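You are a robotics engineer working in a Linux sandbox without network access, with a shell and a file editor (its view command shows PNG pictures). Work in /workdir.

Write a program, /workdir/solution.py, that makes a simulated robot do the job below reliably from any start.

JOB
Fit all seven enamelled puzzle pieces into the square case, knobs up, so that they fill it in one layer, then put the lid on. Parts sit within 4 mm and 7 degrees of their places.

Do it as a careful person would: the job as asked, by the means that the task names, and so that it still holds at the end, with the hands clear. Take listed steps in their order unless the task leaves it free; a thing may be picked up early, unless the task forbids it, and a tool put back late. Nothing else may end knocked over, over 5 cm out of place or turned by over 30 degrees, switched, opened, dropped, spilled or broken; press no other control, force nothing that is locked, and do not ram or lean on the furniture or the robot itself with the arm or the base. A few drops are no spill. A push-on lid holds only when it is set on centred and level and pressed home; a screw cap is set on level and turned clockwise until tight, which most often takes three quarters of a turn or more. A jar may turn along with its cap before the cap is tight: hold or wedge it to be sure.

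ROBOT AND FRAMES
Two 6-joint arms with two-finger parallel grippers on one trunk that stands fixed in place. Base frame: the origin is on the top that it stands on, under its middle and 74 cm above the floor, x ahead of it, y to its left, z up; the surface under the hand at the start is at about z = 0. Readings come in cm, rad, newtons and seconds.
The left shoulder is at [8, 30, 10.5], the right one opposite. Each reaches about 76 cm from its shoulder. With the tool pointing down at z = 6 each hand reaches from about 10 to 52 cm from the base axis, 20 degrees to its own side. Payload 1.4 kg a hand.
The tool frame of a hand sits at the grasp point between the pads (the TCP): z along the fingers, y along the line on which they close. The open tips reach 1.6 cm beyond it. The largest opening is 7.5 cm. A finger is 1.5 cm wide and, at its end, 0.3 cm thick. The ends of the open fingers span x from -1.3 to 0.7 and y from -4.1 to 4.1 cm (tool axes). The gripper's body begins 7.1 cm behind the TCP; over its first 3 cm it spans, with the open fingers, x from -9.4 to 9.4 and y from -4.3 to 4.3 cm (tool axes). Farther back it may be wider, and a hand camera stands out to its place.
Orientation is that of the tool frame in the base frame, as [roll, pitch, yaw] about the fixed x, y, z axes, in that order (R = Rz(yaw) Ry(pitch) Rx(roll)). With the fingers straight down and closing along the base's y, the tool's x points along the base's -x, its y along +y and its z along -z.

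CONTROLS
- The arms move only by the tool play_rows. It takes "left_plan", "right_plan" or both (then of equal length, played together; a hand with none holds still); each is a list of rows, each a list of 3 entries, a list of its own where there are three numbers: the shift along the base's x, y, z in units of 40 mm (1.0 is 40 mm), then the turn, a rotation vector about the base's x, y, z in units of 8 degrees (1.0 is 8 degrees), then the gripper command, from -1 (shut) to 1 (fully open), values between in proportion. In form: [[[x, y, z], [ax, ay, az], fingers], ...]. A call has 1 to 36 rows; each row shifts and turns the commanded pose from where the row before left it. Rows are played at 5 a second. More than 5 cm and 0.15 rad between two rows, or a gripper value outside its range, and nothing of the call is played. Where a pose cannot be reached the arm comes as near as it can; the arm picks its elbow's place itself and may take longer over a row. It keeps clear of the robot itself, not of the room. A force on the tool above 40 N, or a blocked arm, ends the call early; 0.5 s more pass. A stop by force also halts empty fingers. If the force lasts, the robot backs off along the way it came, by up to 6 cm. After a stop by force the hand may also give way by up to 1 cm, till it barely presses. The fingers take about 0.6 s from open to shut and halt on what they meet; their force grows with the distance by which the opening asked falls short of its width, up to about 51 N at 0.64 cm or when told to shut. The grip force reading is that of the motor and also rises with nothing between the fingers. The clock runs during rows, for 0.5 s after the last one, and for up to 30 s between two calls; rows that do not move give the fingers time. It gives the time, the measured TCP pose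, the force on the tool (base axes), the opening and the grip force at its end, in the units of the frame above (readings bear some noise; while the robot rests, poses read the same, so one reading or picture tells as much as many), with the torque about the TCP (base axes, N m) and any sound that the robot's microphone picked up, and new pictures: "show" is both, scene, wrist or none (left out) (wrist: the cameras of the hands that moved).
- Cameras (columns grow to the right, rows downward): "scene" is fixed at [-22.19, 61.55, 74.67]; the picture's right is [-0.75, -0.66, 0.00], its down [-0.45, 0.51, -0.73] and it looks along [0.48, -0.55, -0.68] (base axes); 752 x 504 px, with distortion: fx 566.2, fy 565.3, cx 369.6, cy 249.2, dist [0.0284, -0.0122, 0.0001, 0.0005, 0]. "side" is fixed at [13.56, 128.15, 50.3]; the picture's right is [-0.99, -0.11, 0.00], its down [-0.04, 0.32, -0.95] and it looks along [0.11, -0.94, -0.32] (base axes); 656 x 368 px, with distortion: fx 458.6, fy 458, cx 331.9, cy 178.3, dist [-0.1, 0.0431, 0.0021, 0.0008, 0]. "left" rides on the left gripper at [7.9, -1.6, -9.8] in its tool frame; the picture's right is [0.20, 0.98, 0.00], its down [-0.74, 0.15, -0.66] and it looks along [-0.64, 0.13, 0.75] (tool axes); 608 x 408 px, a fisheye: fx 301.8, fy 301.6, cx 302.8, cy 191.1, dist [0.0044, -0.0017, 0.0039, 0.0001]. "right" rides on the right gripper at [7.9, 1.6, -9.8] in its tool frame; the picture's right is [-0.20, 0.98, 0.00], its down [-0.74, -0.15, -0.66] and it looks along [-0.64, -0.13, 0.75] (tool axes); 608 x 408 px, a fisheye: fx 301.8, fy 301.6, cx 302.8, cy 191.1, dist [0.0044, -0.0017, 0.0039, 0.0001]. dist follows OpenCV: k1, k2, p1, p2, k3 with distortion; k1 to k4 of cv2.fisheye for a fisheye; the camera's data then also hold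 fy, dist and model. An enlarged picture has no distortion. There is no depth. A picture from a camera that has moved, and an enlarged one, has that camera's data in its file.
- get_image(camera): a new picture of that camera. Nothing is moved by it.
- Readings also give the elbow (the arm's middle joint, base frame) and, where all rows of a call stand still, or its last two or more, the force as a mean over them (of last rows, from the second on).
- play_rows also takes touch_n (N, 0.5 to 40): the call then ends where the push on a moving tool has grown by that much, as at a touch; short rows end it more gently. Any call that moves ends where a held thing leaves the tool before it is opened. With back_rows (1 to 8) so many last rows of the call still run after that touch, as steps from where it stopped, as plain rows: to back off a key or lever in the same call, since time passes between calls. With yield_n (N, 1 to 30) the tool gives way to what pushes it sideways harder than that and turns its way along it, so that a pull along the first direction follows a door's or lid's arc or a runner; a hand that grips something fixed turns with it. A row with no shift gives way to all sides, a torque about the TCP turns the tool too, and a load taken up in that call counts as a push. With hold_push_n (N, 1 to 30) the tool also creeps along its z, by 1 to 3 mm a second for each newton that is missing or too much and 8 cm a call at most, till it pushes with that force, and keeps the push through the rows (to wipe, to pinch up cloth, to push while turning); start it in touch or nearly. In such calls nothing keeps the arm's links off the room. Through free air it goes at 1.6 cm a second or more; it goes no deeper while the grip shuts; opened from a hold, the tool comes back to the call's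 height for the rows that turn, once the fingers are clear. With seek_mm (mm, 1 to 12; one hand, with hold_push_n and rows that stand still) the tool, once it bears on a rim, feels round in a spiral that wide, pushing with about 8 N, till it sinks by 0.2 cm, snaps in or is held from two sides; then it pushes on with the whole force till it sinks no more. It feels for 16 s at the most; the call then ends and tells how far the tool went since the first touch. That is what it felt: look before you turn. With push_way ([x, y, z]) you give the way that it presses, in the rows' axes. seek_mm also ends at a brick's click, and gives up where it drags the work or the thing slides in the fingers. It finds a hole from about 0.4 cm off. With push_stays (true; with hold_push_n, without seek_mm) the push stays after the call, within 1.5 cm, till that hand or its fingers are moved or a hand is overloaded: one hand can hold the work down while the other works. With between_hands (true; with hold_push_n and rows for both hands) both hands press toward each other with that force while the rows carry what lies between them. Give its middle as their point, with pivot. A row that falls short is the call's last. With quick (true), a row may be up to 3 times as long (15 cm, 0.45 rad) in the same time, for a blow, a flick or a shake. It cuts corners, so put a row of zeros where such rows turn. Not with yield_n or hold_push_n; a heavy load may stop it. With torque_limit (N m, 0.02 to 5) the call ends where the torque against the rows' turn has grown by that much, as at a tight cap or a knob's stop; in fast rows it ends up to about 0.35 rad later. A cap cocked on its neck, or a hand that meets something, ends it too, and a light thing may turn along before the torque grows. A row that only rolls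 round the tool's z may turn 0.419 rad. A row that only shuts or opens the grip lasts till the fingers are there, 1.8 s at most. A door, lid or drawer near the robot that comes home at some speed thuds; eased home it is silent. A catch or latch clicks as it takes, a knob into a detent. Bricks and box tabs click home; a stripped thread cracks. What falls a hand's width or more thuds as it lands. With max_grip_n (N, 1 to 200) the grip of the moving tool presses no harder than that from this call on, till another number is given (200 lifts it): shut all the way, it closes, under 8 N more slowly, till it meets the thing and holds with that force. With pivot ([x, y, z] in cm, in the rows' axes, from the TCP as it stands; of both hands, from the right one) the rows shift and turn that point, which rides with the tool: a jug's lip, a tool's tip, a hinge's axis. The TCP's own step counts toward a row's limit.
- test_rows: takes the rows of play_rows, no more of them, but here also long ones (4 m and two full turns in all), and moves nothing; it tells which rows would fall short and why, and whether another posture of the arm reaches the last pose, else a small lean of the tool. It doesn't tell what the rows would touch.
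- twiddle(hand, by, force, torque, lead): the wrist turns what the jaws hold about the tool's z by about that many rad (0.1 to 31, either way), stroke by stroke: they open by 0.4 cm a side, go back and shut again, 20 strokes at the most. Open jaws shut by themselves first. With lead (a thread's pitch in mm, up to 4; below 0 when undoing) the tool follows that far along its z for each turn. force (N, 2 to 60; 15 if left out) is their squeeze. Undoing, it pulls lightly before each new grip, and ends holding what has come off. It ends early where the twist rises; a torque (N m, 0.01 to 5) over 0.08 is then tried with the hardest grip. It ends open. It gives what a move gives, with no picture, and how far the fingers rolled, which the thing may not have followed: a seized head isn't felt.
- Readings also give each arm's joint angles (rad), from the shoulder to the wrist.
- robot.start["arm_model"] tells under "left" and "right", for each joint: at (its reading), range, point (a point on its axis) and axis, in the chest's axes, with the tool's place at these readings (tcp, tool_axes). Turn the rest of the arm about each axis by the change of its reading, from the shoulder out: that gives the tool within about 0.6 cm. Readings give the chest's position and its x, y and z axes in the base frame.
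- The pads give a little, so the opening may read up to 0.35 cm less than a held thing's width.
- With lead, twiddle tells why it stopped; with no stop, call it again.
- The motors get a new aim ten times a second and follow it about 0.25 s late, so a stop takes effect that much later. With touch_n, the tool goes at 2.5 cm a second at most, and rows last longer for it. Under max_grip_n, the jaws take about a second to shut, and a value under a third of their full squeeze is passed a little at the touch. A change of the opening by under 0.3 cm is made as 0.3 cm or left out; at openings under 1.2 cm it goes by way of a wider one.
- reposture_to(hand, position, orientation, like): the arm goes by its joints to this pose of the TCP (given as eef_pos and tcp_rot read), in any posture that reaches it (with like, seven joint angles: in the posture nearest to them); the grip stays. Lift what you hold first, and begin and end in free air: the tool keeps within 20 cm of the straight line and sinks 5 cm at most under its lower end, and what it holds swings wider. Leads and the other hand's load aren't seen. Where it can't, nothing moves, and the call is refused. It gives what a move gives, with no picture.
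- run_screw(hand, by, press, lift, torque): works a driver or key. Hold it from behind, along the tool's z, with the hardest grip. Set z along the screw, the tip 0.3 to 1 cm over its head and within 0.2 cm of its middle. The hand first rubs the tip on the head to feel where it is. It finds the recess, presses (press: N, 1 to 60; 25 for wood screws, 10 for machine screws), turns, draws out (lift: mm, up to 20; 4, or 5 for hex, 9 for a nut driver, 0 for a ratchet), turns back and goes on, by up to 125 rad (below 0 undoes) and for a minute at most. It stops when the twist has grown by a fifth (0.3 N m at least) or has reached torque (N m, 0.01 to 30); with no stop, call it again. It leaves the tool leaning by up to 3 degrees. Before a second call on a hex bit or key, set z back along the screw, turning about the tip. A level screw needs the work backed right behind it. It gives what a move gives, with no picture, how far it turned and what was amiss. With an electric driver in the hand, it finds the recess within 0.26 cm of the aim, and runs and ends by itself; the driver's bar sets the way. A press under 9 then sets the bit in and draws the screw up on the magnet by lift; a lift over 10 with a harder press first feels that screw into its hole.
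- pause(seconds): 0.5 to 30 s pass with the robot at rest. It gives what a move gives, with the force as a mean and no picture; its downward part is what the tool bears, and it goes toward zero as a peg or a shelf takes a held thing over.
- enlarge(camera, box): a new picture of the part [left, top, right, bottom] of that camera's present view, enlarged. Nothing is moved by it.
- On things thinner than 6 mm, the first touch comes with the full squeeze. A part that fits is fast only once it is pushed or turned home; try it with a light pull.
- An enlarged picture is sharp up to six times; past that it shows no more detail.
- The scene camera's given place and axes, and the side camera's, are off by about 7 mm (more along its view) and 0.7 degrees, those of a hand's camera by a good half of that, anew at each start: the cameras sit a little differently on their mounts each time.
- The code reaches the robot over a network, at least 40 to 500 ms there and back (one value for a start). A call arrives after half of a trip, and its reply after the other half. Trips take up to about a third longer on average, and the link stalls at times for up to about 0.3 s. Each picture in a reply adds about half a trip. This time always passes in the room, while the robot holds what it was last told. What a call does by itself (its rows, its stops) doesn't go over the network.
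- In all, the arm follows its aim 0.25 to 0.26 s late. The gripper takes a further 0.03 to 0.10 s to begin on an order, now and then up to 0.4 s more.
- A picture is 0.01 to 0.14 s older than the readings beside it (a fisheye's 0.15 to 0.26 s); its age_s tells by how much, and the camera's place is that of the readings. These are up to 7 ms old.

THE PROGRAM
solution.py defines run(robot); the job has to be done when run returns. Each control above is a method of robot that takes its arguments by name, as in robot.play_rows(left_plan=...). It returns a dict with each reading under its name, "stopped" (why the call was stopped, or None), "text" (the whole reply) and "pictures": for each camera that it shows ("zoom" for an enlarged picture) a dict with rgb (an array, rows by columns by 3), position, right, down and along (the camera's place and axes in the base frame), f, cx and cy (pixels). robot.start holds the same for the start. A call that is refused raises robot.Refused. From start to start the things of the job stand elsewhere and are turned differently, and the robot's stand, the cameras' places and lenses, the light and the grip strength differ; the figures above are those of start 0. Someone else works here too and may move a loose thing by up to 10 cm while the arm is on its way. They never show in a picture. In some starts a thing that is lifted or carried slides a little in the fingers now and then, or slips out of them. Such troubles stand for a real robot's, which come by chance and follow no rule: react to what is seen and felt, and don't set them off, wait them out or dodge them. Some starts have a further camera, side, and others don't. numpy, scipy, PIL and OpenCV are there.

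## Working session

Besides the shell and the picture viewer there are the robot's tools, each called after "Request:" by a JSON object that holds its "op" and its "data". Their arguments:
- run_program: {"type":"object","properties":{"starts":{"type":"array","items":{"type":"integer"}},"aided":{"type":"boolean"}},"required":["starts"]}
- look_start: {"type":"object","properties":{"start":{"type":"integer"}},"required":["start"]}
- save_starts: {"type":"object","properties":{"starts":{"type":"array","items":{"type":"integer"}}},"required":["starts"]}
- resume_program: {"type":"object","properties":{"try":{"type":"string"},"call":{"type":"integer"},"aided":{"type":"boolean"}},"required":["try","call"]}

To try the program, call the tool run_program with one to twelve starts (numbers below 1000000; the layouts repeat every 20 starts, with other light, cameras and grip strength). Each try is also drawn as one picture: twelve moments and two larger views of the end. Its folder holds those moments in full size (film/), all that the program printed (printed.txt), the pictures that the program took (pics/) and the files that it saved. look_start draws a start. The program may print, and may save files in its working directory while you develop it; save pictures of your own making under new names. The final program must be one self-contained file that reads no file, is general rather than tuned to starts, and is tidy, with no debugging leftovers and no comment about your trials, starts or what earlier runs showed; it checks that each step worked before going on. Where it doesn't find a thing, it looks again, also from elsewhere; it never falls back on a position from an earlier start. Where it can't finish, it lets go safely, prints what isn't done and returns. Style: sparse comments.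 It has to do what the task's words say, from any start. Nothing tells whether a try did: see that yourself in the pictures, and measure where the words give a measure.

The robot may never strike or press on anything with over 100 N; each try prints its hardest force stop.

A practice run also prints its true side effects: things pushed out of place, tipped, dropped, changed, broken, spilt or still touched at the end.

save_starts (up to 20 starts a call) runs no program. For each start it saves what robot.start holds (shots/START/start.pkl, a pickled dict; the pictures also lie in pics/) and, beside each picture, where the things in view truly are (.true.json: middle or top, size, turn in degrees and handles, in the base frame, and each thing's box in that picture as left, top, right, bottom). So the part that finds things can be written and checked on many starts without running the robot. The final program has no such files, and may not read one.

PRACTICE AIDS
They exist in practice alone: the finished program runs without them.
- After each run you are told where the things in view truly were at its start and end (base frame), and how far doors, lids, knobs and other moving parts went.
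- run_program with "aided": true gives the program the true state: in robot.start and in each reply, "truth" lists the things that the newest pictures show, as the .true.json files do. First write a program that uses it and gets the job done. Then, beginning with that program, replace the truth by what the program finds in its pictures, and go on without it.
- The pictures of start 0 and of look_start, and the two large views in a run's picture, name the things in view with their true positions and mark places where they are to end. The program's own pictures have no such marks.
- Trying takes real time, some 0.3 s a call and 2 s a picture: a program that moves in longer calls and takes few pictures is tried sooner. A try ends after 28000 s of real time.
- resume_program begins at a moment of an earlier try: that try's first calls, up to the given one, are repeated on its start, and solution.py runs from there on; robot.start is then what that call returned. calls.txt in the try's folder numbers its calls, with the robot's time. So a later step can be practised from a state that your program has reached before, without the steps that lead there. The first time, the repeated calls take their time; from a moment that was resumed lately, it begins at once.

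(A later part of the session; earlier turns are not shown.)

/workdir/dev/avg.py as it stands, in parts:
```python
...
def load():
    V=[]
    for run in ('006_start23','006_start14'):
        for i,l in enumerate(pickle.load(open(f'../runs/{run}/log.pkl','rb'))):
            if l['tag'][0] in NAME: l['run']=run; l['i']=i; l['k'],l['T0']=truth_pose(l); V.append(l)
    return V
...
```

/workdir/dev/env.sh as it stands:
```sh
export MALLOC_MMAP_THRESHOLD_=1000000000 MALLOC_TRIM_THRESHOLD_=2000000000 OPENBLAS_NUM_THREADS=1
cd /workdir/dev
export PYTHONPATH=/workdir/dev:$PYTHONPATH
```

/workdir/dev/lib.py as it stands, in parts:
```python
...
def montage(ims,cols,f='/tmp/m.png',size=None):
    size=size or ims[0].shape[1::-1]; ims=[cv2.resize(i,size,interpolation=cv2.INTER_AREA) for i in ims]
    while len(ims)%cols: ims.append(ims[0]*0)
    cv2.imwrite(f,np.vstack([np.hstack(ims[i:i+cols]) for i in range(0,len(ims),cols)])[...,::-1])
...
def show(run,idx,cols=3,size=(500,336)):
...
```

```bash
cd /workdir/dev/src; cat g_task.py
```

```text
# ----------------------------------------------------------------- the job

# Joint angles of the left arm; those of the right are their mirror image.
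PARKED = np.array([0, -0.4, 0.9, 1.4, 0, 0])
SURVEY = np.array([(0.3, -0.1, 1.7, 1.3, -0.9, -1.4), (0.1, -0.4, 1.5, 1.4, 0, -1.2), (-0.3, -0.1, 1.7, 1.1, 0.9, 1.9),
                   (-0.7, -0.45, 1.6, 1.4, -0.1, -1.9), (-0.1, -0.2, 1.3, 1.4, 0, -1.5), (0, -0.3, 1.5, 1.4, 0, 0),
                   (0, 0.3, 1.3, 1.4, -0.5, -1.6), (-0.3, 0.4, 1.2, 1.4, 0.6, 1.7)])
# How far a thing may shift and turn in the fingers, along the hand's axes: when it slides, and otherwise.
SLIDING, STEADY = (0.5, 0.1, 0.5, 0.015, 0.1, 0.1), (0.1, 0.1, 0.1, 0.01, 0.015, 0.015)


class Watcher:
    """Finds the things and keeps their poses up to date."""

    def __init__(self, robot):
        self.world = World()
        self.case, self.lid = self.world.case, self.world.lid
        self.arms = [Arm(robot, side, self.world, slice(18 * i, 18 * i + 18)) for i, side in enumerate(SHOULDER)]
        self.fixed = [Eye(robot, name) for name in ("scene", "side") if name in robot.start["pictures"]]
        self.active = self.slots = None

    def use(self, arm):
        """Folds the other arm up, out of the way."""
        for other in self.arms:
            parked = PARKED * MIRROR[other.name]
            if other is not arm and np.abs(other.q - parked).max() > 0.1:
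                other.travel(parked)
        self.active = arm

    def inside(self, thing):
        return self.world.seated() if thing is self.case else []

    def locate(self, picture, thing, guess):
        inside = self.inside(thing)
        parts = alone(thing.model) + [(piece.model, piece.place) for piece in inside]
        return locate(picture, parts, guess, self.world.solids(thing, *inside))

    def track(self, picture, thing, partly=False):
        """Measures a thing anew where it is expected; False if it is not seen there."""
        found = self.locate(picture, thing, self.world.guess(picture.eye, thing))
        DEBUG.note("track", thing.model.name, found.good, found.quality, found.matched)  #D
        seen = found.good or partly and found.quality > 0.33 and self.world.expects(picture.eye, thing, found)
        if seen:
            self.world.absorb(picture.eye, thing, found)
        return seen

    def register(self, eye, model, found):
        """Books a fit to the known thing that it shows, or else to a missing one. The far cameras only give leads."""
        if eye in self.fixed:
            ray = found.pose[:3, 3] - eye.camera[:3, 3]
            found.pose = pose(ray * (model.thickness + FLOOR / 2 - found.pose[2, 3]) / ray[2]) @ found.pose

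        def distance(thing):
            return np.inf if thing.pose is None else norm(step(thing.pose, found.pose)[:3])

        kin = [thing for thing in self.world.things if thing.model is model]
        DEBUG.note("found", eye.name, model.name, found.quality, found.pose[:3, 3], [t.sure for t in kin])  #D
        for thing in sorted(kin, key=lambda thing: (not thing.sure, distance(thing))):
            if thing.pose is not None and not self.inside(thing):
                found.turn_to(model, thing.pose)
            if eye in self.fixed:
                if not thing.sure and not thing.lead:
                    thing.pose, thing.lead = found.pose, True
                if distance(thing) < 4:
                    return
            elif thing.place is not None or thing is eye.held:
                if distance(thing) < 1.3:
                    return
            elif not thing.sure or distance(thing) < 1.5 or self.world.expects(eye, thing, found):
                return self.world.absorb(eye, thing, found)

    def examine_frame(self, eye, T):
        close = eye.zoom(T[:3, 3] + 2 * UP, 13)
        found = self.locate(close, self.lid, Guess(lifted(T, 3.2)))
        if found.good:
            return self.register(eye, LID, found)
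        turns = variants(CASE, T) if self.inside(self.case) else [T]
        fits = [self.locate(close, self.case, Guess(turned)) for turned in turns]
        found = max(fits, key=lambda f: (f.good, f.matched))
        if found.good:
            self.register(eye, CASE, found)

    def search(self, eye):
        """Looks for missing things in all that the eye sees from where it is."""
        picture = eye.look()
        for thing in self.world.others(*self.world.seated(), eye.held) if eye in self.arms else []:
            if picture.shows(apply(thing.pose, thing.model.corners)).mean() > 0.7:
                self.track(picture, thing)
        for lead in Overview(picture).frames([thing.hull() for thing in self.world.others()]):
            if not (self.case.sure and self.lid.sure):
                self.examine_frame(eye, eye.camera @ lead)
        walls = self.case.solids() if self.case.sure else []
        for lead in Overview(picture).blobs([thing.hull() for thing in self.world.others(self.case)] + walls):
            spot = (eye.camera @ lead)[:3, 3]
            taken = any(outside(thing.hull(), spot) < 0.3 for thing in self.world.others(self.case))
            if not taken and not all(piece.sure for piece in self.world.pieces):
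                for model, found in identify(eye.zoom(spot, 8), spot, (LARGE, MEDIUM, SMALL, SQUARE, SLANTED)):
                    self.register(eye, model, found)

    def from_above(self, thing, count):
        """Takes a camera over the thing from one side after another, with a held thing out of its view."""
        arms = [arm for arm in self.arms if arm.held] or self.arms
        aside = arms[0].held.model.radius + 3 if arms[0].held else 0
        back = pose([0.35 * thing.model.radius, aside, -6 - 0.4 * thing.model.radius])
        H = flat(*thing.pose[:2, 3], PIECE_TOP, 0) @ spin(TURNS) @ LEANED @ back
        costs = {arm: strain(arm, H, 0) + LEAN_COST + 0.5 * (arm is not self.active) for arm in arms}
        for _ in range(count):
            arm = min(arms, key=lambda arm: costs[arm].min())
            best = costs[arm].argmin()
            if np.isinf(costs[arm][best]):
                return
            for cost in costs.values():
                cost += 2 * np.exp(2 * (np.cos(TURNS - TURNS[best]) - 1))
            self.use(arm)
            if not arm.held:
                arm.fingers = 1.0
            arm.hover(H[best])
            yield arm

    def follow_leads(self):
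        """Looks closely where missing things were last seen, also on top of other things."""
        for thing in self.world.things:
            if not thing.lead:
                continue
            thing.lead, (x, y) = False, thing.pose[:2, 3]
            for arm in self.from_above(thing, 3):
                found = self.locate(arm.look(), thing, Guess(thing.pose))
                if found.good:
                    self.register(arm, thing.model, found)
                if not thing.sure:
                    self.search(arm)
                for height in () if thing is self.case else (0.8, 3.3):
                    spot = np.array([x, y, height + thing.model.thickness])
                    if not thing.sure:
                        for model, found in identify(arm.zoom(spot, thing.model.radius + 4), spot, [thing.model], 5):
                            self.register(arm, model, found)
                if thing.sure:
                    break

    def survey(self):
        """Looks over the table from more and more places until every thing is found."""
        self.follow_leads()
        for i, posture in enumerate(SURVEY):
            if self.world.missing() and i in ((0, 4) if self.slots else (3, 6)):
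                self.use(self.active if self.active.held else None)
                for eye in self.fixed:
                    self.search(eye)
                self.follow_leads()
            for arm in sorted(self.arms, key=lambda arm: (bool(arm.held), arm is not self.active)):
                if not self.world.missing() and (self.slots or i > 1):
                    return
                self.use(arm)
                arm.travel(posture * MIRROR[arm.name])
                self.search(arm)
        for piece in self.world.seated() if not self.case.sure else []:
            self.world.doubt(piece)
        if self.world.missing():
            raise Setback("not found: " + ", ".join(thing.model.name for thing in self.world.missing()))

    def measure_case(self, picture, partly=False):
        if not self.track(picture, self.case, partly):
            self.world.doubt(self.case)
            raise Setback("the case is not seen where it stood")
        return picture

    def measure_seated(self, picture, piece):
        """1 if the piece is seen lying in its slot, -1 if not, 0 if the picture shows too little of it."""
        model, solids, slot = piece.model, self.world.solids(piece), self.slots[piece.slot][1]
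        if picture.shows(apply(piece.pose, model.points[model.telling]), solids).mean() < 0.6:
            return 0
        free = fit(picture, alone(model), Guess(piece.pose, (0.5, 0.5, 0.7, 0.15, 0.15, 0.1)), solids)
        level = fit(picture, alone(model), Guess(piece.pose, (1, 1, 0.002, 0.0005, 0.0005, 0.1)), solids)
        rise = np.abs(apply(inv(piece.pose) @ free.pose, at_height(model.outline, 0))[:, 2]).max()
        off = offset_from(model, slot, inv(self.case.pose) @ level.pose)
        DEBUG.note("seated", model.name, free.good, free.quality, (inv(self.case.pose) @ level.pose - slot)[:2, 3], off[5] * 57, "rise", rise)  #D
        if free.quality < 0.3 or rise > 0.6 or norm(off[:2]) > 0.4 or off[5] > 0.1:
            return -1
        if free.good:
            self.world.seat(piece, piece.slot, level.pose)
        return int(free.good)

    def inspect(self, votes, needed):
        """Looks at seated pieces from above until the views agree; any not seen in its slot has to be found anew."""
        def open_cases():
            return [piece for piece in votes if -3 < votes[piece] < needed]

        for arm in self.from_above(self.case, 5 if open_cases() else 0):
            picture = self.measure_case(arm.zoom(self.case.pose[:3, 3], CASE.radius))
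            for piece in open_cases():
                votes[piece] += self.measure_seated(picture, piece)
            if not open_cases():
                break
        for piece in votes:
            if votes[piece] < 1:
                self.world.doubt(piece)
        if self.world.missing():
            raise Setback(f"the {self.world.missing()[0].model.name} is not seen in its slot")

    def check_seated(self, arm, *newest):
        """Measures the case and the pieces in it; looks closer at any that seem out of place."""
        picture = self.measure_case(arm.look())
        votes = {piece: self.measure_seated(picture, piece) for piece in self.world.seated()}
        self.inspect({piece: vote for piece, vote in votes.items() if vote < 0 or piece in newest}, 1)

    def measure_hold(self, arm):
        """Measures how the held thing sits in the fingers; False if the picture does not show it."""
        thing = arm.held
        picture = arm.zoom(thing.pose[:3, 3], thing.model.radius + 0.5)
        found = locate(picture, alone(thing.model), Guess(thing.pose, SLIDING, arm.hand))
        DEBUG.note("hold", found.good, found.quality, found.matched, step(inv(arm.hand) @ thing.pose, inv(arm.hand) @ found.pose) * [1, 1, 1, 57, 57, 57], apply(inv(arm.hand) @ found.pose, UP[None]))  #D
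        miss, steady = unpose(inv(thing.pose) @ found.pose), Guess(thing.pose, STEADY, arm.hand).info
        blend = np.linalg.solve(found.info + steady, found.info @ miss)
        slid = miss @ steady @ blend > 12
        if found.good:
            arm.carry(thing, found.pose if slid else thing.pose @ pose(blend[:3], blend[3:]))
        return found.good or found.quality > 0.35 and not slid


class Job(Watcher):
    def __init__(self, robot):
        super().__init__(robot)
        self.troubles = Setback, robot.Refused, np.linalg.LinAlgError
        self.deliveries = self.surveys = 0
        self.inspected = self.closed = False

    def pick(self, plan):
        arm, thing = plan.arm, plan.thing
        model, planned = thing.model, thing.pose

        def above(height):
            return pose(height * thing.pose[:3, 2]) @ grasp_poses(thing.pose)[0][plan.grasp]

        thing.tried.append((arm, plan.grasp))
        self.use(arm)
        arm.fingers = (2 * model.knob_radius + OPENING) / 3.75 - 1
        arm.travel(arm.joints_for(above(5.5), SLACK))
        for height in (model.top + 0.5, None):
            if not self.track(arm.zoom(thing.pose[:3, 3], model.radius + 1), thing):
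                self.world.doubt(thing)
                raise Setback(f"the {model.name} is not seen where it lay")
            if norm(step(planned, thing.pose) * [1, 1, 1, 10, 10, 6]) > 1.5:
                thing.tried.pop()
                return
            if height:
                arm.steer(above(height), 0.2, 2)
        arm.steer(above(model.top + 0.3), 0.15, 2)
        for height in (1.2, 0.5, 0):
            arm.steer(above(height), 0, 1)
        arm.steer(above(0), 0.1, 2)
        arm.open_to(0)
        DEBUG.note("gripped", arm.width, step(arm.hand, above(0)))  #D
        arm.carry(thing, arm.hand @ inv(GRASPS[plan.grasp[1]]))
        self.deliveries = 0
        arm.rise(2.2)
        self.measure_hold(arm)

    def hand_for(self, arm, place):
        """The hand pose that puts the held thing at a place in the case's frame."""
        return self.case.pose @ place @ inv(arm.hold)

    def off(self, thing, place):
        """How far the thing's corners are from where they would be at the place, in the case's axes."""
        corners = at_height(thing.model.outline, 0)
        return apply(inv(self.case.pose) @ thing.pose, corners) - apply(place, corners)

    def align(self, arm, place, tolerance):
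        """Steers by sight until the held thing hangs at the place."""
        for _ in range(3):
            arm.steer(self.hand_for(arm, place), 0.11, 3)
            seen = self.measure_hold(arm)
            if arm.held is not self.lid:
                self.measure_case(arm.look(), partly=True)
            off = norm(self.off(arm.held, place) * [1, 1, 0.3], axis=1).max()
            DEBUG.note("align", self.off(arm.held, place).mean(0), off)  #D
            if seen and off < tolerance:
                break
        if not seen or off > 3 * tolerance:
            raise Setback(f"the {arm.held.model.name} is not seen hanging over its place")

    def release(self, arm):
        arm.ease()
        thing, arm.held = arm.held, None
        self.world.anchor(thing, thing.pose)
        arm.open_to(2 * thing.model.knob_radius + 1.2)

    def insert(self, arm, slot, goal):
        piece, model, depth = arm.held, arm.held.model, RIM - FLOOR
        toward_camera = unit((goal @ inv(arm.hold))[:3, 0] * [1, 1, 0])
        arm.hover(self.hand_for(arm, pose(3 * toward_camera) @ flat(0, 0, PIECE_TOP + 4.6, yaw_of(goal))))
        self.check_seated(arm)
        seated = self.world.seated()
        final = roomiest(model, pose(goal[:3, 3] * [SPREAD - 1, SPREAD - 1, 0]) @ goal, seated, 0.03, 0.12)[0]
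        entry, play = roomiest(model, final, seated, 0.25, 0.4)
        DEBUG.note("insert", model.name, (final - goal)[:2, 3], (entry - goal)[:2, 3], play)  #D
        if play < 0.02 and self.deliveries > 2:
            worst = min(seated, key=lambda other: play_round(model, goal, [other]))
            self.world.doubt(worst)
            raise Setback(f"the {worst.model.name} leaves no room")
        # The camera judges depth least well, so later attempts aim a little nearer to it or farther from it.
        entry = pose(toward_camera * (0, 0, 0.15, -0.15)[self.deliveries - 1]) @ entry
        arm.travel(arm.joints_for(self.hand_for(arm, lifted(entry, depth + 1.1))))
        self.align(arm, lifted(entry, depth + 1.1), 0.3)
        free = arm.lower(self.hand_for(arm, lifted(entry, depth + 0.4))) < 0.3
        if free:
            arm.steer(self.hand_for(arm, lifted(entry, depth + 0.35)), 0.1, 3)
            free = arm.lower(self.hand_for(arm, lifted(entry, 0.9))) < 0.3
        self.world.nudged(self.case)
        if free:
            arm.steer(self.hand_for(arm, lifted(final, 0.8)), 0.15, 1)
            arm.lower(self.hand_for(arm, lifted(final, -0.6)), 0.5)
        self.measure_hold(arm)
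        DEBUG.note("down", free, self.off(piece, final)[:, 2], self.off(piece, final).mean(0))  #D
        if self.off(piece, final)[:, 2].max() > 0.9:
            arm.rise(depth + 1.3 - self.off(piece, final)[:, 2].mean())
            raise Setback(f"the {model.name} does not go into its slot")
        self.release(arm)
        self.world.seat(piece, slot, piece.pose)
        arm.rise()
        self.check_seated(arm, piece)

    def set_down(self, arm, goal):
        """Stands the held thing on a free spot, board or table, from which it can be taken to the goal."""
        thing = arm.held
        spots, onward = staging(self.world, self.arms, thing, goal)
        H = spots @ inv(arm.hold)
        H = H[(strain(arm, H, 1, 0).clip(max=30) + onward).argmin()]
        DEBUG.note("set down", thing.model.name, H[:3, 3])  #D
        arm.travel(arm.joints_for(lifted(H, 1.0)))
        arm.lower(lifted(H, -1.5), 0.5)
        self.release(arm)
        arm.rise()
        if not self.track(arm.zoom(thing.pose[:3, 3], thing.model.radius + 1), thing):
            self.world.doubt(thing)

    def lid_is_home(self, goal):
        off = self.off(self.lid, goal)
        DEBUG.note("lid", off[:, 2], off.mean(0))  #D
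        return off[:, 2].max() < 0.5 and norm(off.mean(0)[:2]) < 1

    def put_lid_on(self, arm, goal):
        """The held lid hides the case, so the case is measured from either side of it first."""
        hover = lifted(goal, 3.2)
        aside = unit(self.hand_for(arm, hover)[:3, 1] * [1, 1, 0])
        aside *= np.sign(aside @ (arm.hand - self.case.pose)[:3, 3])
        for distance in (14, 9, -9):
            arm.hover(pose(distance * aside) @ self.hand_for(arm, hover))
            self.measure_hold(arm)
            self.measure_case(arm.look(), partly=distance < 14)
        arm.hover(self.hand_for(arm, hover))
        for shift in np.r_[np.zeros((1, 2)), circle(0.3, 6)[[0, 3, 1, 4, 2, 5]]]:
            aim = pose([*shift, 0]) @ goal
            self.align(arm, lifted(aim, 1.5), 0.2)
            DEBUG.truth(arm, goal)  #D
            arm.lower(self.hand_for(arm, lifted(aim, -0.8)), 1.5)
            self.measure_hold(arm)
            DEBUG.truth(arm, goal)  #D
            if self.lid_is_home(goal):
                break
            DEBUG.note("BLOCKED lid")  #D
            arm.rise(1.4)
        else:
            raise Setback("the lid does not go down over the case's lip")
        self.release(arm)
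        arm.rise()
        if not self.track(arm.look(), self.lid):
            self.world.doubt(self.lid)
        self.closed = self.lid.sure and self.lid_is_home(goal)
        DEBUG.truth(arm, goal)  #D

    def destination(self, thing):
        """The slot of a piece, and its place or the lid's in the case's frame."""
        if thing is self.lid:
            return None, pose(LID_TOP * UP)
        taken = [piece.slot for piece in self.world.pieces]
        return next((i, T) for i, (model, T) in enumerate(self.slots) if model is thing.model and i not in taken)

    def fetch(self):
        """Picks the next thing, or else what lies in its way."""
        loose = self.world.loose()
        first = min(loose, key=lambda piece: self.destination(piece)[0], default=self.lid)
        alike = [thing for thing in loose + [self.lid] if thing.model is first.model]
        things = self.world.lying_on(self.case)[:1] or alike
        things = [thing for thing in things if not self.world.lying_on(thing)] or self.world.lying_on(things[0])[:1]
        plan = plan_pick(self.world, self.arms, things, self.case.pose @ self.destination(things[0])[1])
        DEBUG.note("plan", plan.thing.model.name, plan.arm.name, plan.cost, plan.grasp[0], np.degrees([TURNS[plan.grasp[1]], LEANS[plan.grasp[1]]]), plan.thing.pose[:3, 3])  #D
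        self.pick(plan)

    def deliver(self, arm):
        """Takes the held thing to the case or, where the hold or the case does not allow that, sets it down."""
        self.use(arm)
        thing = arm.held
        slot, place = self.destination(thing)
        places = variants(thing.model, place)
        costs = strain(arm, self.hand_for(arm, places), 2.4, -0.01)
        ready = not self.world.lying_on(self.case, thing) and (thing is not self.lid or self.inspected)
        firm = abs(apply(arm.hold, UP[None])[0, 0] + 0.2) < thing.model.knob_radius
        self.deliveries += 1
        if not (ready and firm) or np.isinf(costs.min()) or self.deliveries > 4:
            self.set_down(arm, self.case.pose @ place)
        elif thing is self.lid:
            self.put_lid_on(arm, places[costs.argmin()])
        else:
            self.inspected = False
            self.insert(arm, slot, places[costs.argmin()])

    def advance(self):
        """Does the next thing that is still to be done."""
        if self.world.missing():
            self.surveys += 1
            self.survey()
        self.surveys = 0
        self.slots = self.slots or choose_pattern(self.world, self.arms)
        holding = [arm for arm in self.arms if arm.held]
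        if holding:
            self.deliver(holding[0])
        elif self.world.loose() or self.inspected or self.world.lying_on(self.case):
            self.fetch()
        else:
            self.inspect(dict.fromkeys(self.world.pieces, 0), 2)
            self.inspected = True

    def withdraw(self):
        for arm in self.arms:
            if arm.held:
                self.set_down(arm, arm.held.pose)
        self.use(None)

    def attempt(self, action):
        try:
            action()
        except self.troubles as setback:
            print(f"Setback: {setback}.")
            DEBUG.setback(setback)  #D
            return False
        return True

    def work(self):
        for _ in range(100):
            self.attempt(self.advance)
            if self.closed or self.surveys > 2:
                break
        if not any(self.attempt(self.withdraw) for _ in range(4)):
            print("Not done: the hands could not be withdrawn.")
        for piece in self.world.loose():
            print(f"Not done: a {piece.model.name} is not in its place.")
        print("Done: all pieces are in the case and the lid is on." if self.closed else "Not done: the lid is not on.")


def run(robot):
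    DEBUG.begin(robot)  #D
    job = Job(robot)  #D
    DEBUG.job = job  #D
    try:  #D
        job.work()  #D
    finally:  #D
        DEBUG.end()  #D
    Job(robot).work()  #F
```

```bash
cd /workdir; grep -v -E "steer|lower|expects" runs/036_start301/notes.txt | sed -n '42,200p' | cut -c1-190; cat runs/036_start301/printed.txt
```

```text
 184.1 p42 seated large triangle True 1.00 [0.09 0.01] 0.05 rise 0.23
 184.1 p42 seated large triangle True 0.78 [0.01 -0.03] 0.63 rise 0.22
 184.1 p42 plan medium triangle left 0.47 1 [280.00 14.00] [50.97 10.77 2.63]
 188.2 p43 track medium triangle False 0.01 1
 188.2 p43 SETBACK the medium triangle is not seen where it lay
 193.4 p45 track square True 0.92 108
 193.4 p46 found left medium triangle 0.68 [53.37 2.78 1.78] [False]
 193.4 p46 plan medium triangle left 1.71 1 [290.00 21.00] [53.37 2.78 1.78]
 200.9 p47 track medium triangle True 0.94 94
 203.2 p48 track medium triangle True 0.85 74
 209.1 p48 gripped 1.14 [-0.02 -0.06 -0.00 0.00 0.01 0.00]
 210.8 p49 hold True 0.81 68 [0.16 0.11 -0.00 0.05 -0.07 0.06] [-0.08 0.11 1.00]
 213.4 p49 TEXT stopped in row 6 (left hand): the held thing left the tool; the commanded pose is now the measured one []
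 213.4 p49 SETBACK the medium triangle is not in the fingers
 218.2 p51 track small triangle False 0.04 4
 218.2 p51 track small triangle False 0.00 0
 218.2 p52 found left medium triangle 0.92 [51.05 -0.98 1.90] [False]
 218.2 p52 plan medium triangle right 1.35 0 [340.00 21.00] [51.05 -0.98 1.90]
 231.8 p53 track medium triangle True 0.98 121
 234.5 p54 track medium triangle True 0.92 108
 241.7 p54 gripped 1.14 [0.05 -0.05 0.11 -0.00 -0.00 0.00]
 243.1 p55 hold True 0.83 69 [0.15 -0.06 -0.07 0.03 0.43 -0.01] [-0.10 -0.06 0.93]
 245.5 p55 TEXT stopped in row 4 (right hand): the held thing left the tool; the commanded pose is now the measured one []
 245.5 p55 SETBACK the medium triangle is not in the fingers
 249.7 p57 track slanted piece True 0.82 111
 249.7 p57 track square True 0.69 38
 249.7 p58 found right medium triangle 0.90 [51.04 -0.85 1.68] [False]
 249.7 p58 plan medium triangle left 2.52 1 [260.00 14.00] [51.04 -0.85 1.68]
 266.0 p59 track medium triangle True 0.90 104
 269.7 p60 track medium triangle True 0.79 71
 278.2 p60 gripped 1.17 [-0.01 0.01 0.09 0.00 0.00 0.00]
 279.6 p60 TEXT stopped in row 5 (left hand): the held thing left the tool; the commanded pose is now the measured one []
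 279.6 p60 SETBACK the medium triangle is not in the fingers
 281.7 p61 found left medium triangle 0.96 [51.14 -1.21 1.82] [False]
 281.7 p61 plan medium triangle right 1.65 1 [320.00 14.00] [51.14 -1.21 1.82]
 293.1 p62 track medium triangle True 0.96 102
 295.4 p63 track medium triangle True 0.91 96
 302.6 p63 gripped 1.16 [0.02 0.07 -0.25 0.00 -0.00 0.00]
 304.4 p64 hold True 0.90 74 [-0.01 -0.02 0.19 -0.06 0.60 -0.10] [-0.24 -0.02 1.16]
 309.6 p65 track case True 0.88 159
 309.6 p65 insert medium triangle [-0.08 0.08] [0.14 -0.14] 0.25
 313.0 p66 hold True 0.81 68 [-0.02 -0.02 0.02 0.09 -0.59 0.17] [-0.22 -0.08 1.19]
 313.0 p67 track case True 0.91 140
 313.0 p67 align [-0.01 0.08 0.08] 0.11
 328.3 p68 hold True 0.77 64 [-0.04 -0.01 0.05 0.14 -0.57 0.03] [-0.21 -0.06 1.19]
 328.3 p68 down True [0.09 0.07 0.08] [0.01 -0.08 0.08]
 333.1 p69 track case True 0.86 177
 333.1 p69 seated large triangle True 0.94 [0.04 -0.00] 0.06 rise 0.17
 333.1 p69 seated medium triangle True 0.97 [-0.08 0.01] 0.07 rise 0.11
 333.1 p69 plan slanted piece left 0.13 0 [90.00 -14.00] [32.58 13.48 2.38]
 343.0 p70 track slanted piece True 0.96 131
 346.5 p71 track slanted piece True 0.96 128
 354.9 p71 gripped 1.14 [-0.07 0.06 -0.08 0.00 0.00 -0.00]
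 356.4 p71 TEXT stopped in row 5 (left hand): the held thing left the tool; the commanded pose is now the measured one []
 356.4 p71 SETBACK the slanted piece is not in the fingers
 360.6 p72 found left slanted piece 0.95 [32.69 13.50 2.35] [False]
 360.6 p72 plan slanted piece left 0.23 0 [240.00 7.00] [32.69 13.50 2.35]
 363.6 p73 track slanted piece True 0.86 114
 365.9 p74 track slanted piece True 0.79 93
 371.8 p74 gripped 1.16 [-0.03 0.01 0.09 0.00 0.00 -0.00]
 373.7 p75 hold True 0.81 85 [0.18 0.07 -0.11 -0.01 0.17 -0.19] [-0.03 0.07 0.82]
 376.3 p75 TEXT stopped in row 5 (left hand): the held thing left the tool; the commanded pose is now the measured one []
 376.3 p75 SETBACK the slanted piece is not in the fingers
 401.4 p87 track lid True 0.94 447
 401.4 p87 track small triangle False 0.12 12
 401.4 p87 track small triangle False 0.28 28
 412.5 p92 found scene slanted piece 0.96 [33.71 12.30 2.25] [False]
 412.5 p92 found scene slanted piece 0.83 [33.68 12.30 2.25] [False]
 412.5 p97 found scene medium triangle 0.77 [26.08 -3.74 2.25] [True]
 412.5 p99 found side slanted piece 0.61 [31.88 10.51 2.25] [False]
 412.5 p100 found side slanted piece 0.72 [32.08 10.38 2.25] [False]
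 412.5 p100 found side slanted piece 0.56 [31.85 10.53 2.25] [False]
 412.5 p101 found side large triangle 0.99 [35.52 -2.73 2.25] [True, True]
 430.3 p103 track lid True 0.88 389
 439.6 p108 track lid True 0.77 488
 458.3 p117 track case True 0.82 414
 470.5 p119 track case True 0.73 374
 470.5 p119 track lid True 0.98 466
 476.1 p121 track small triangle False 0.48 49
 484.3 p122 track square True 0.97 122
 511.6 p125 track case True 0.89 486
 522.1 p127 track case True 0.85 483
 528.5 p130 found scene slanted piece 0.81 [33.68 12.31 2.25] [False]
 528.5 p136 found scene medium triangle 0.92 [26.15 -3.76 2.25] [True]
 528.5 p138 found side slanted piece 0.60 [31.88 10.51 2.25] [False]
 528.5 p139 found side slanted piece 0.73 [32.08 10.38 2.25] [False]
 528.5 p139 found side slanted piece 0.58 [31.85 10.53 2.25] [False]
 528.5 p140 found side large triangle 1.00 [31.97 2.04 2.25] [True, True]
 528.5 p140 found side large triangle 0.84 [31.86 2.02 2.25] [True, True]
 528.5 p141 found side large triangle 0.99 [35.52 -2.73 2.25] [True, True]
 548.0 p143 track lid True 0.88 392
 557.0 p148 track lid True 0.85 528
 574.9 p157 track square True 0.92 117
 584.3 p159 track small triangle False 0.35 36
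 584.3 p159 track small triangle False 0.38 43
 588.8 p160 track lid True 0.96 616
 594.8 p161 track square True 0.97 109
 611.0 p164 track lid True 0.99 516
 611.0 p164 track small triangle True 0.55 58
 619.0 p165 track small triangle False 0.48 49
 630.1 p166 track square True 0.87 110
 630.1 p166 SETBACK not found: slanted piece
 636.0 p168 found scene slanted piece 0.82 [33.68 12.31 2.25] [False]
 636.0 p173 found scene medium triangle 0.91 [26.15 -3.75 2.25] [True]
 636.0 p175 found side slanted piece 0.59 [31.88 10.51 2.25] [False]
 636.0 p176 found side slanted piece 0.75 [32.09 10.38 2.25] [False]
 636.0 p176 found side slanted piece 0.57 [31.85 10.53 2.25] [False]
 650.7 p178 track lid True 0.88 388
 660.3 p183 track lid True 0.78 478
 679.4 p192 track case True 0.83 417
 691.4 p194 track case True 0.72 372
 691.4 p194 track lid True 0.98 447
 696.7 p196 track small triangle False 0.49 50
 704.8 p197 track square True 0.97 122
 732.3 p200 track case True 0.90 496
 742.8 p202 track case True 0.85 471
 749.4 p205 found scene slanted piece 0.94 [33.71 12.30 2.25] [False]
 749.4 p205 found scene slanted piece 0.84 [33.68 12.30 2.25] [False]
 749.4 p210 found scene medium triangle 0.78 [26.08 -3.74 2.25] [True]
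 749.4 p212 found side slanted piece 0.61 [31.88 10.51 2.25] [False]
 749.4 p213 found side slanted piece 0.73 [32.08 10.38 2.25] [False]
 749.4 p213 found side slanted piece 0.57 [31.85 10.53 2.25] [False]
 749.4 p214 found side large triangle 1.00 [31.97 2.04 2.25] [True, True]
 749.4 p215 found side large triangle 0.99 [35.51 -2.73 2.25] [True, True]
 768.4 p217 track lid True 0.87 384
 777.9 p222 track lid True 0.84 524
 796.3 p231 track square True 0.92 117
 805.8 p233 track small triangle False 0.36 37
 805.8 p233 track small triangle False 0.39 44
 810.4 p234 track lid True 0.95 611
 816.4 p235 track square True 0.96 108
 832.7 p238 track lid True 0.99 487
 832.7 p238 track small triangle True 0.55 58
 840.9 p239 track small triangle True 0.55 56
 852.1 p240 track square True 0.87 111
 852.1 p240 SETBACK not found: slanted piece
 857.9 p242 found scene slanted piece 0.80 [33.68 12.31 2.25] [False]
 857.9 p248 found scene medium triangle 0.90 [26.15 -3.76 2.25] [True]
 857.9 p250 found side slanted piece 0.59 [31.88 10.51 2.25] [False]
 857.9 p251 found side slanted piece 0.74 [32.08 10.38 2.25] [False]
 857.9 p251 found side slanted piece 0.56 [31.84 10.53 2.25] [False]
 873.7 p253 track lid True 0.87 382
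 882.7 p258 track lid True 0.84 503
 900.5 p267 track case True 0.82 412
 912.5 p269 track case True 0.70 358
 912.5 p269 track lid True 0.98 438
 918.0 p271 track small triangle True 0.50 52
 925.8 p272 track square True 0.97 122
 953.3 p275 track case True 0.90 496
 963.5 p277 track case True 0.84 475
 969.8 p280 found scene slanted piece 0.80 [33.68 12.31 2.25] [False]
 969.8 p286 found scene medium triangle 0.90 [26.15 -3.75 2.25] [True]
 969.8 p288 found side slanted piece 0.60 [31.88 10.51 2.25] [False]
 969.8 p289 found side slanted piece 0.73 [32.08 10.38 2.25] [False]
 969.8 p289 found side slanted piece 0.57 [31.86 10.52 2.25] [False]
 986.5 p291 track lid True 0.87 383
 996.2 p296 track lid True 0.84 530
1015.8 p306 track square True 0.94 119
1024.8 p308 track small triangle False 0.37 38
Setback: the medium triangle is not seen where it lay.
Setback: the medium triangle is not in the fingers.
Setback: the medium triangle is not in the fingers.
Setback: the medium triangle is not in the fingers.
Setback: the slanted piece is not in the fingers.
Setback: the slanted piece is not in the fingers.
Setback: not found: slanted piece.
Setback: not found: slanted piece.
Setback: not found: slanted piece.
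Not done: a slanted piece is not in its place.
Not done: a small triangle is not in its place.
Not done: a small triangle is not in its place.
Not done: a square is not in its place.
Not done: the lid is not on.
real 802 s, 316 pictures, 9 setbacks
```

View /workdir/runs/036_start301/film.png

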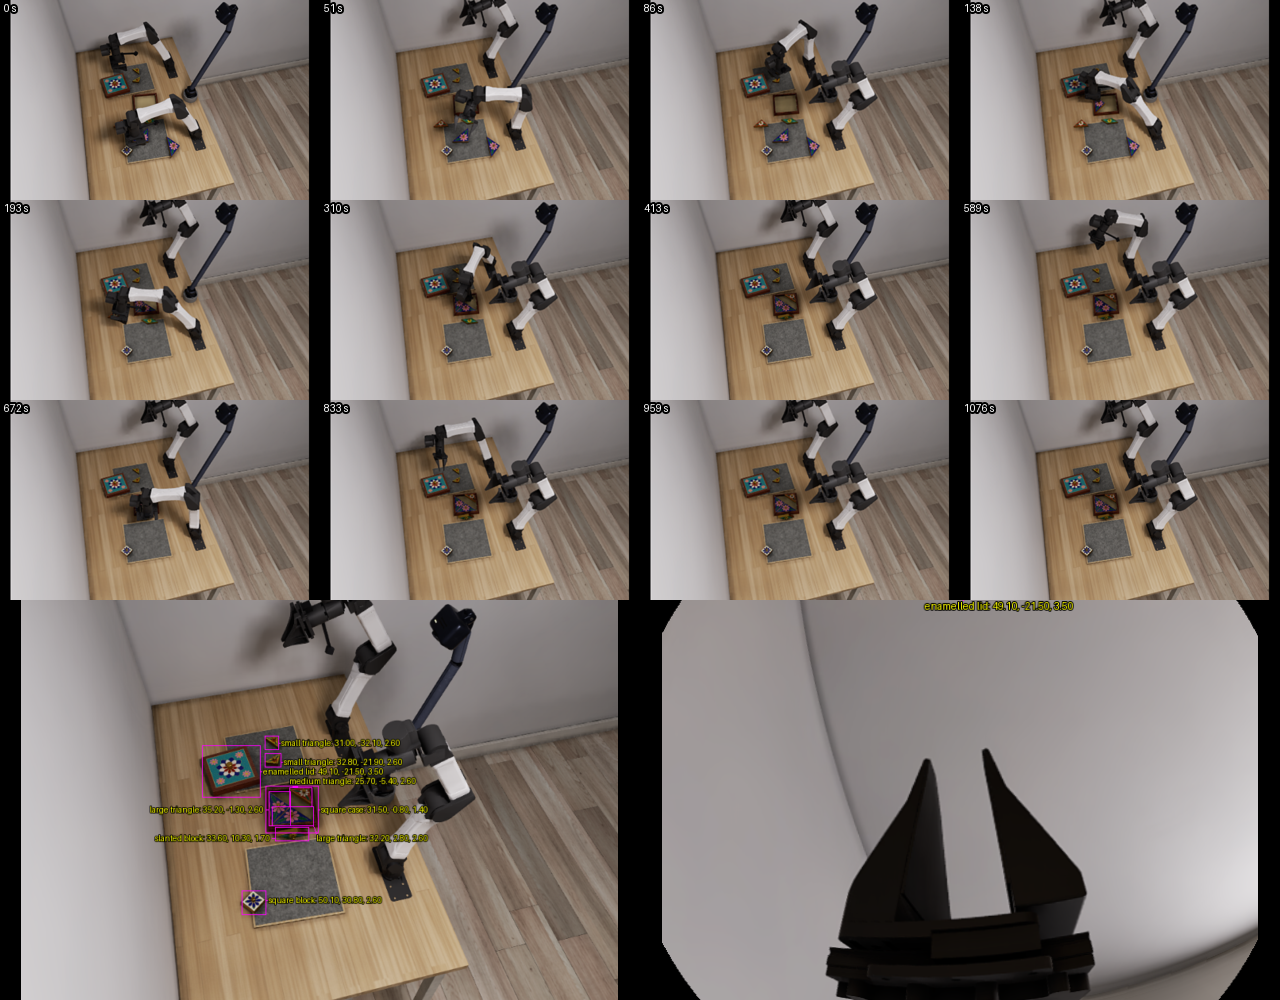

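```bash
. /workdir/dev/env.sh; python -c "
from lib import *
show('036_start301',[75,76,77,78,92,100,102,105,107],3,(520,350))
"; cd /workdir;  grep -v -E "steer|lower|expects" runs/036_start303/notes.txt | cut -c1-170 | grep -n -B12 -A25 "not in the fingers" | head -80
```

```text
106- 356.0 p62 track case True 0.78 518
107- 356.0 p62 seated large triangle True 0.97 [-0.03 0.08] 0.51 rise 0.11
108- 356.0 p62 seated large triangle True 1.00 [0.10 -0.14] 0.40 rise 0.12
109- 356.0 p62 seated slanted piece True 0.86 [0.06 0.12] 0.46 rise 0.19
110- 356.0 p62 seated small triangle True 0.74 [0.01 -0.12] 0.01 rise 0.11
111- 356.0 p62 seated square True 0.99 [0.02 0.18] 0.44 rise 0.14
112- 356.0 p62 plan small triangle right 0.09 0 [120.00 0.00] [22.48 -39.86 2.78]
113- 366.6 p63 track small triangle True 0.88 89
114- 368.9 p64 track small triangle True 0.90 89
115- 374.9 p64 gripped 1.15 [0.08 -0.04 -0.02 -0.00 -0.01 -0.00]
116- 376.4 p65 hold True 0.89 75 [0.05 -0.07 -0.06 0.00 1.88 -0.39] [-0.19 -0.07 0.84]
117- 380.3 p65 TEXT stopped in row 5 (right hand): the held thing left the tool; the commanded pose is now the measured one []
118: 380.3 p65 SETBACK the small triangle is not in the fingers
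119- 391.3 p72 track lid True 0.94 541
120- 424.3 p86 track case True 0.75 534
121- 435.9 p87 track case True 0.67 490
122- 440.2 p88 track lid True 0.96 583
123- 476.9 p93 track case True 0.84 618
124- 486.3 p94 track case True 0.80 588
125- 509.0 p101 track lid True 0.95 606
126- 544.9 p108 track lid True 0.99 459
127- 557.5 p110 SETBACK not found: small triangle
128- 572.4 p115 track case True 0.74 528
129- 583.7 p116 track case True 0.68 501
130- 588.2 p117 track lid True 0.96 586
131- 624.5 p122 track case True 0.82 604
132- 633.8 p123 track case True 0.79 576
133- 656.0 p130 track lid True 0.94 595
134- 692.3 p137 track lid True 0.99 459
135- 704.5 p139 SETBACK not found: small triangle
136- 720.7 p145 track case True 0.75 539
137- 731.6 p146 track case True 0.67 492
138- 736.0 p147 track lid True 0.95 577
139- 772.8 p152 track case True 0.84 621
140- 782.2 p153 track case True 0.79 585
141- 805.5 p160 track lid True 0.95 610
142- 841.8 p167 track lid True 0.99 468
143- 854.6 p169 SETBACK not found: small triangle
```

View /tmp/m.png

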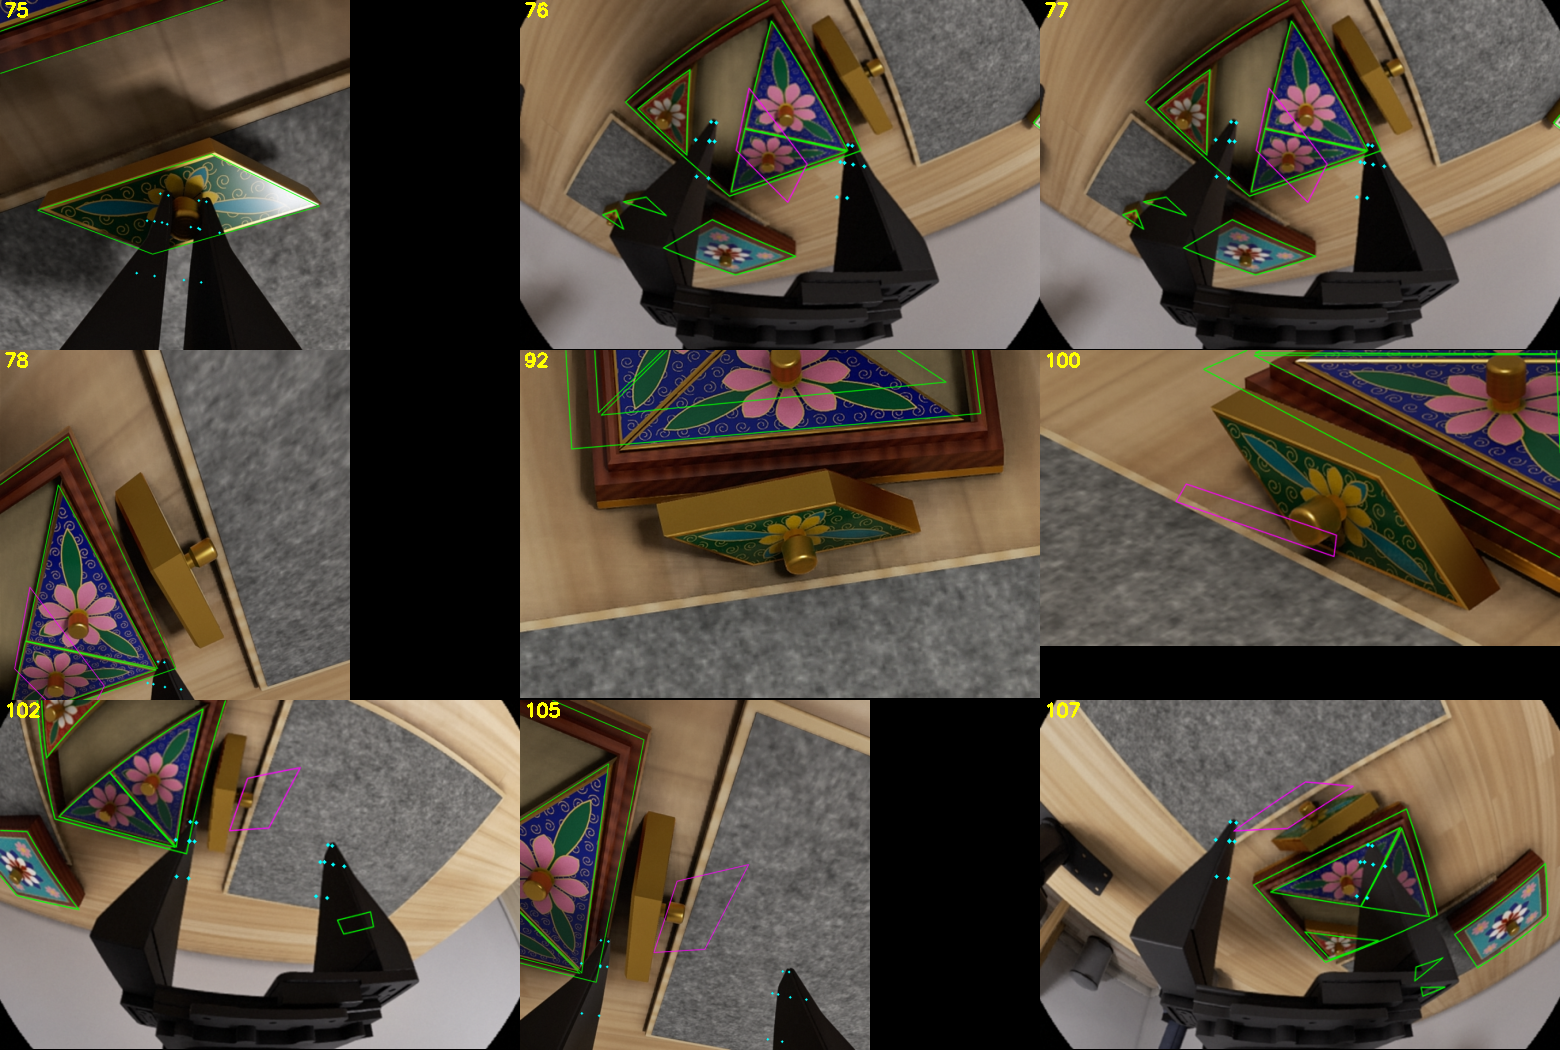

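```bash
. /workdir/dev/env.sh; python -c "
from lib import *
show('036_start303',[64,65,66,67,68,70,71,72,73,74,75,76],4,(400,300))
"
```

```text
(no output)
```

View /tmp/m.png

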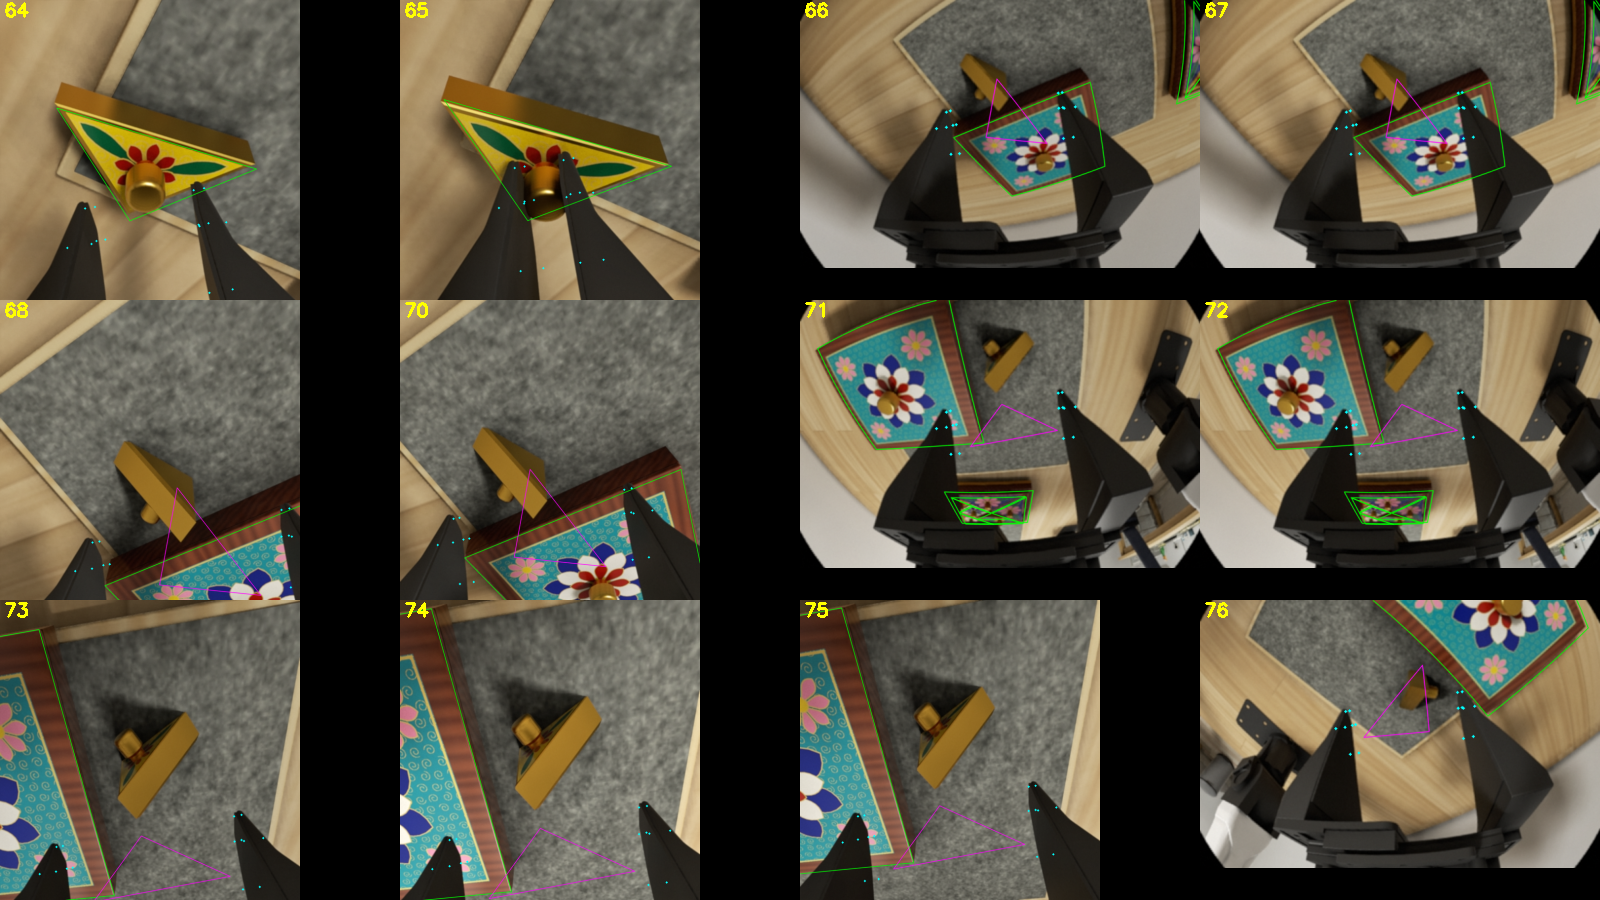

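```bash
. /workdir/dev/env.sh; cd /workdir; ls shots | head -30; python - <<'E'
import json,glob
f=sorted(glob.glob('/workdir/shots/*/pics/*scene*.true.json'))
print(len(f)); d=json.load(open(f[0])); print(json.dumps(d)[:1500])
E
cd dev; python -c "
from lib import *
fs=sorted(glob.glob('/workdir/shots/*/pics/*_left.png'))[:20]
montage([cv2.imread(f)[...,::-1] for f in fs],5,size=(304,204))
"; cat probe4.py; grep -n "" /workdir/runs/036_start301/calls.txt | sed -n '1,5p'
```

```text
0
1
10
11
12
13
14
15
16
17
18
19
2
3
4
5
6
7
8
9
20
{"time_s": 0.0, "things": [{"name": "square case", "centre": [38.4, -1.8, 1.4], "size": [16.7, 16.7, 2.8], "yaw": 90.0, "tilt": 0, "foot_top_z": [0.0, 2.8], "box": [327, 185, 412, 266]}, {"name": "large triangle", "centre": [36.7, 24.6, 2.6], "size": [14.1, 7.1, 3.4], "yaw": 36.0, "tilt": 0, "foot_top_z": [0.9, 4.3], "box": [225, 276, 295, 314]}, {"name": "large triangle", "centre": [24.4, 39.8, 2.5], "size": [14.1, 7.1, 3.4], "yaw": 153.0, "tilt": 8, "foot_top_z": [0.0, 5.0], "box": [203, 360, 260, 446]}, {"name": "medium triangle", "centre": [51.9, 20.9, 2.1], "size": [9.9, 4.9, 3.4], "yaw": -106.0, "tilt": 15, "foot_top_z": [-0.9, 5.1], "box": [202, 238, 253, 270]}, {"name": "square block", "centre": [47.1, 40.2, 2.3], "size": [7.0, 7.0, 3.4], "yaw": 138.0, "tilt": 15, "foot_top_z": [-0.7, 5.2], "box": [127, 298, 172, 338]}, {"name": "slanted block", "centre": [24.2, 17.3, 2.6], "size": [10.5, 3.5, 3.4], "yaw": -88.0, "tilt": 0, "foot_top_z": [0.9, 4.3], "box": [349, 293, 367, 310]}, {"name": "small triangle", "centre": [25.7, -41.3, 2.6], "size": [6.9, 3.5, 3.4], "yaw": -140.0, "tilt": 0, "foot_top_z": [0.9, 4.3], "box": [496, 152, 528, 169]}, {"name": "small triangle", "centre": [32.0, -23.9, 2.6], "size": [6.9, 3.5, 3.4], "yaw": -58.0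, "tilt": 0, "foot_top_z": [0.9, 4.3], "box": [437, 173, 454, 198]}, {"name": "enamelled lid", "centre": [47.3, -27.3, 3.5], "size": [16.7, 16.7, 5.1], "yaw": -19.0, "tilt": 0, "foot_top_z": [0.9, 6.0], "box": [352, 120, 450, 184]}, {"name"

def follow2(self, path, pace=3.0, lim=0.1):
    fine = [q for a, b in zip([self.q] + path, path) for q in np.linspace(a, b, int(np.abs(b - a).sum() / 0.012) + 2)[1:]]
    last, steps, lq = forward(self.name, self.q), [], self.q
    for i, q in enumerate(fine):
        T = forward(self.name, q)
        d = step(last, T)
        if norm(d[:3]) > pace or norm(d[3:]) > 0.12 or abs(q-lq)[2]>lim or i == len(fine) - 1:
            steps.append(d)
            last,lq = T,q
    self.play(steps)
def run(robot):
    robot.start['pictures']={c:robot.get_image(camera=c)['pictures'][c] for c in ('left','right')}
    LOWEST[2]=0.035
    w=World(); DEBUG.begin(robot); arm=Arm(robot,'right',w,slice(18,36)); arm.fingers=-0.2
    def see():
        p=arm.look(); r=identify(p,np.array([48,0,1.5]),[MEDIUM],6)
        return r[0][1].pose[:3,3].round(2) if r else None
    for lim in (0.15,0.1,0.06,0.03):
        for q3 in (0.8,0.7,0.62):
            for _ in range(3):
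                try: follow2(arm,[np.array([0.7,0.3,1.5,1.2,0,0])],lim=lim); break
                except Setback as e: print(e)
            q=np.array([0.56,1.0-0.53*(q3-0.45),q3,0,0.07,0.34]); q[3]=2.88-q[1]-q[2]
            follow2(arm,[q],lim=lim); a=see(); f=arm.force; q0=arm.q.copy(); arm.read(robot.pause(seconds=2.5)); b=see()
            print(lim,q3,q0.round(2),arm.hand[:3,3].round(1),f,a,b)
1:1 3.7 s play_rows
2:2 7.9 s play_rows
3:3 8.1 s get_image
4:4 8.7 s enlarge
5:5 9.9 s enlarge
```

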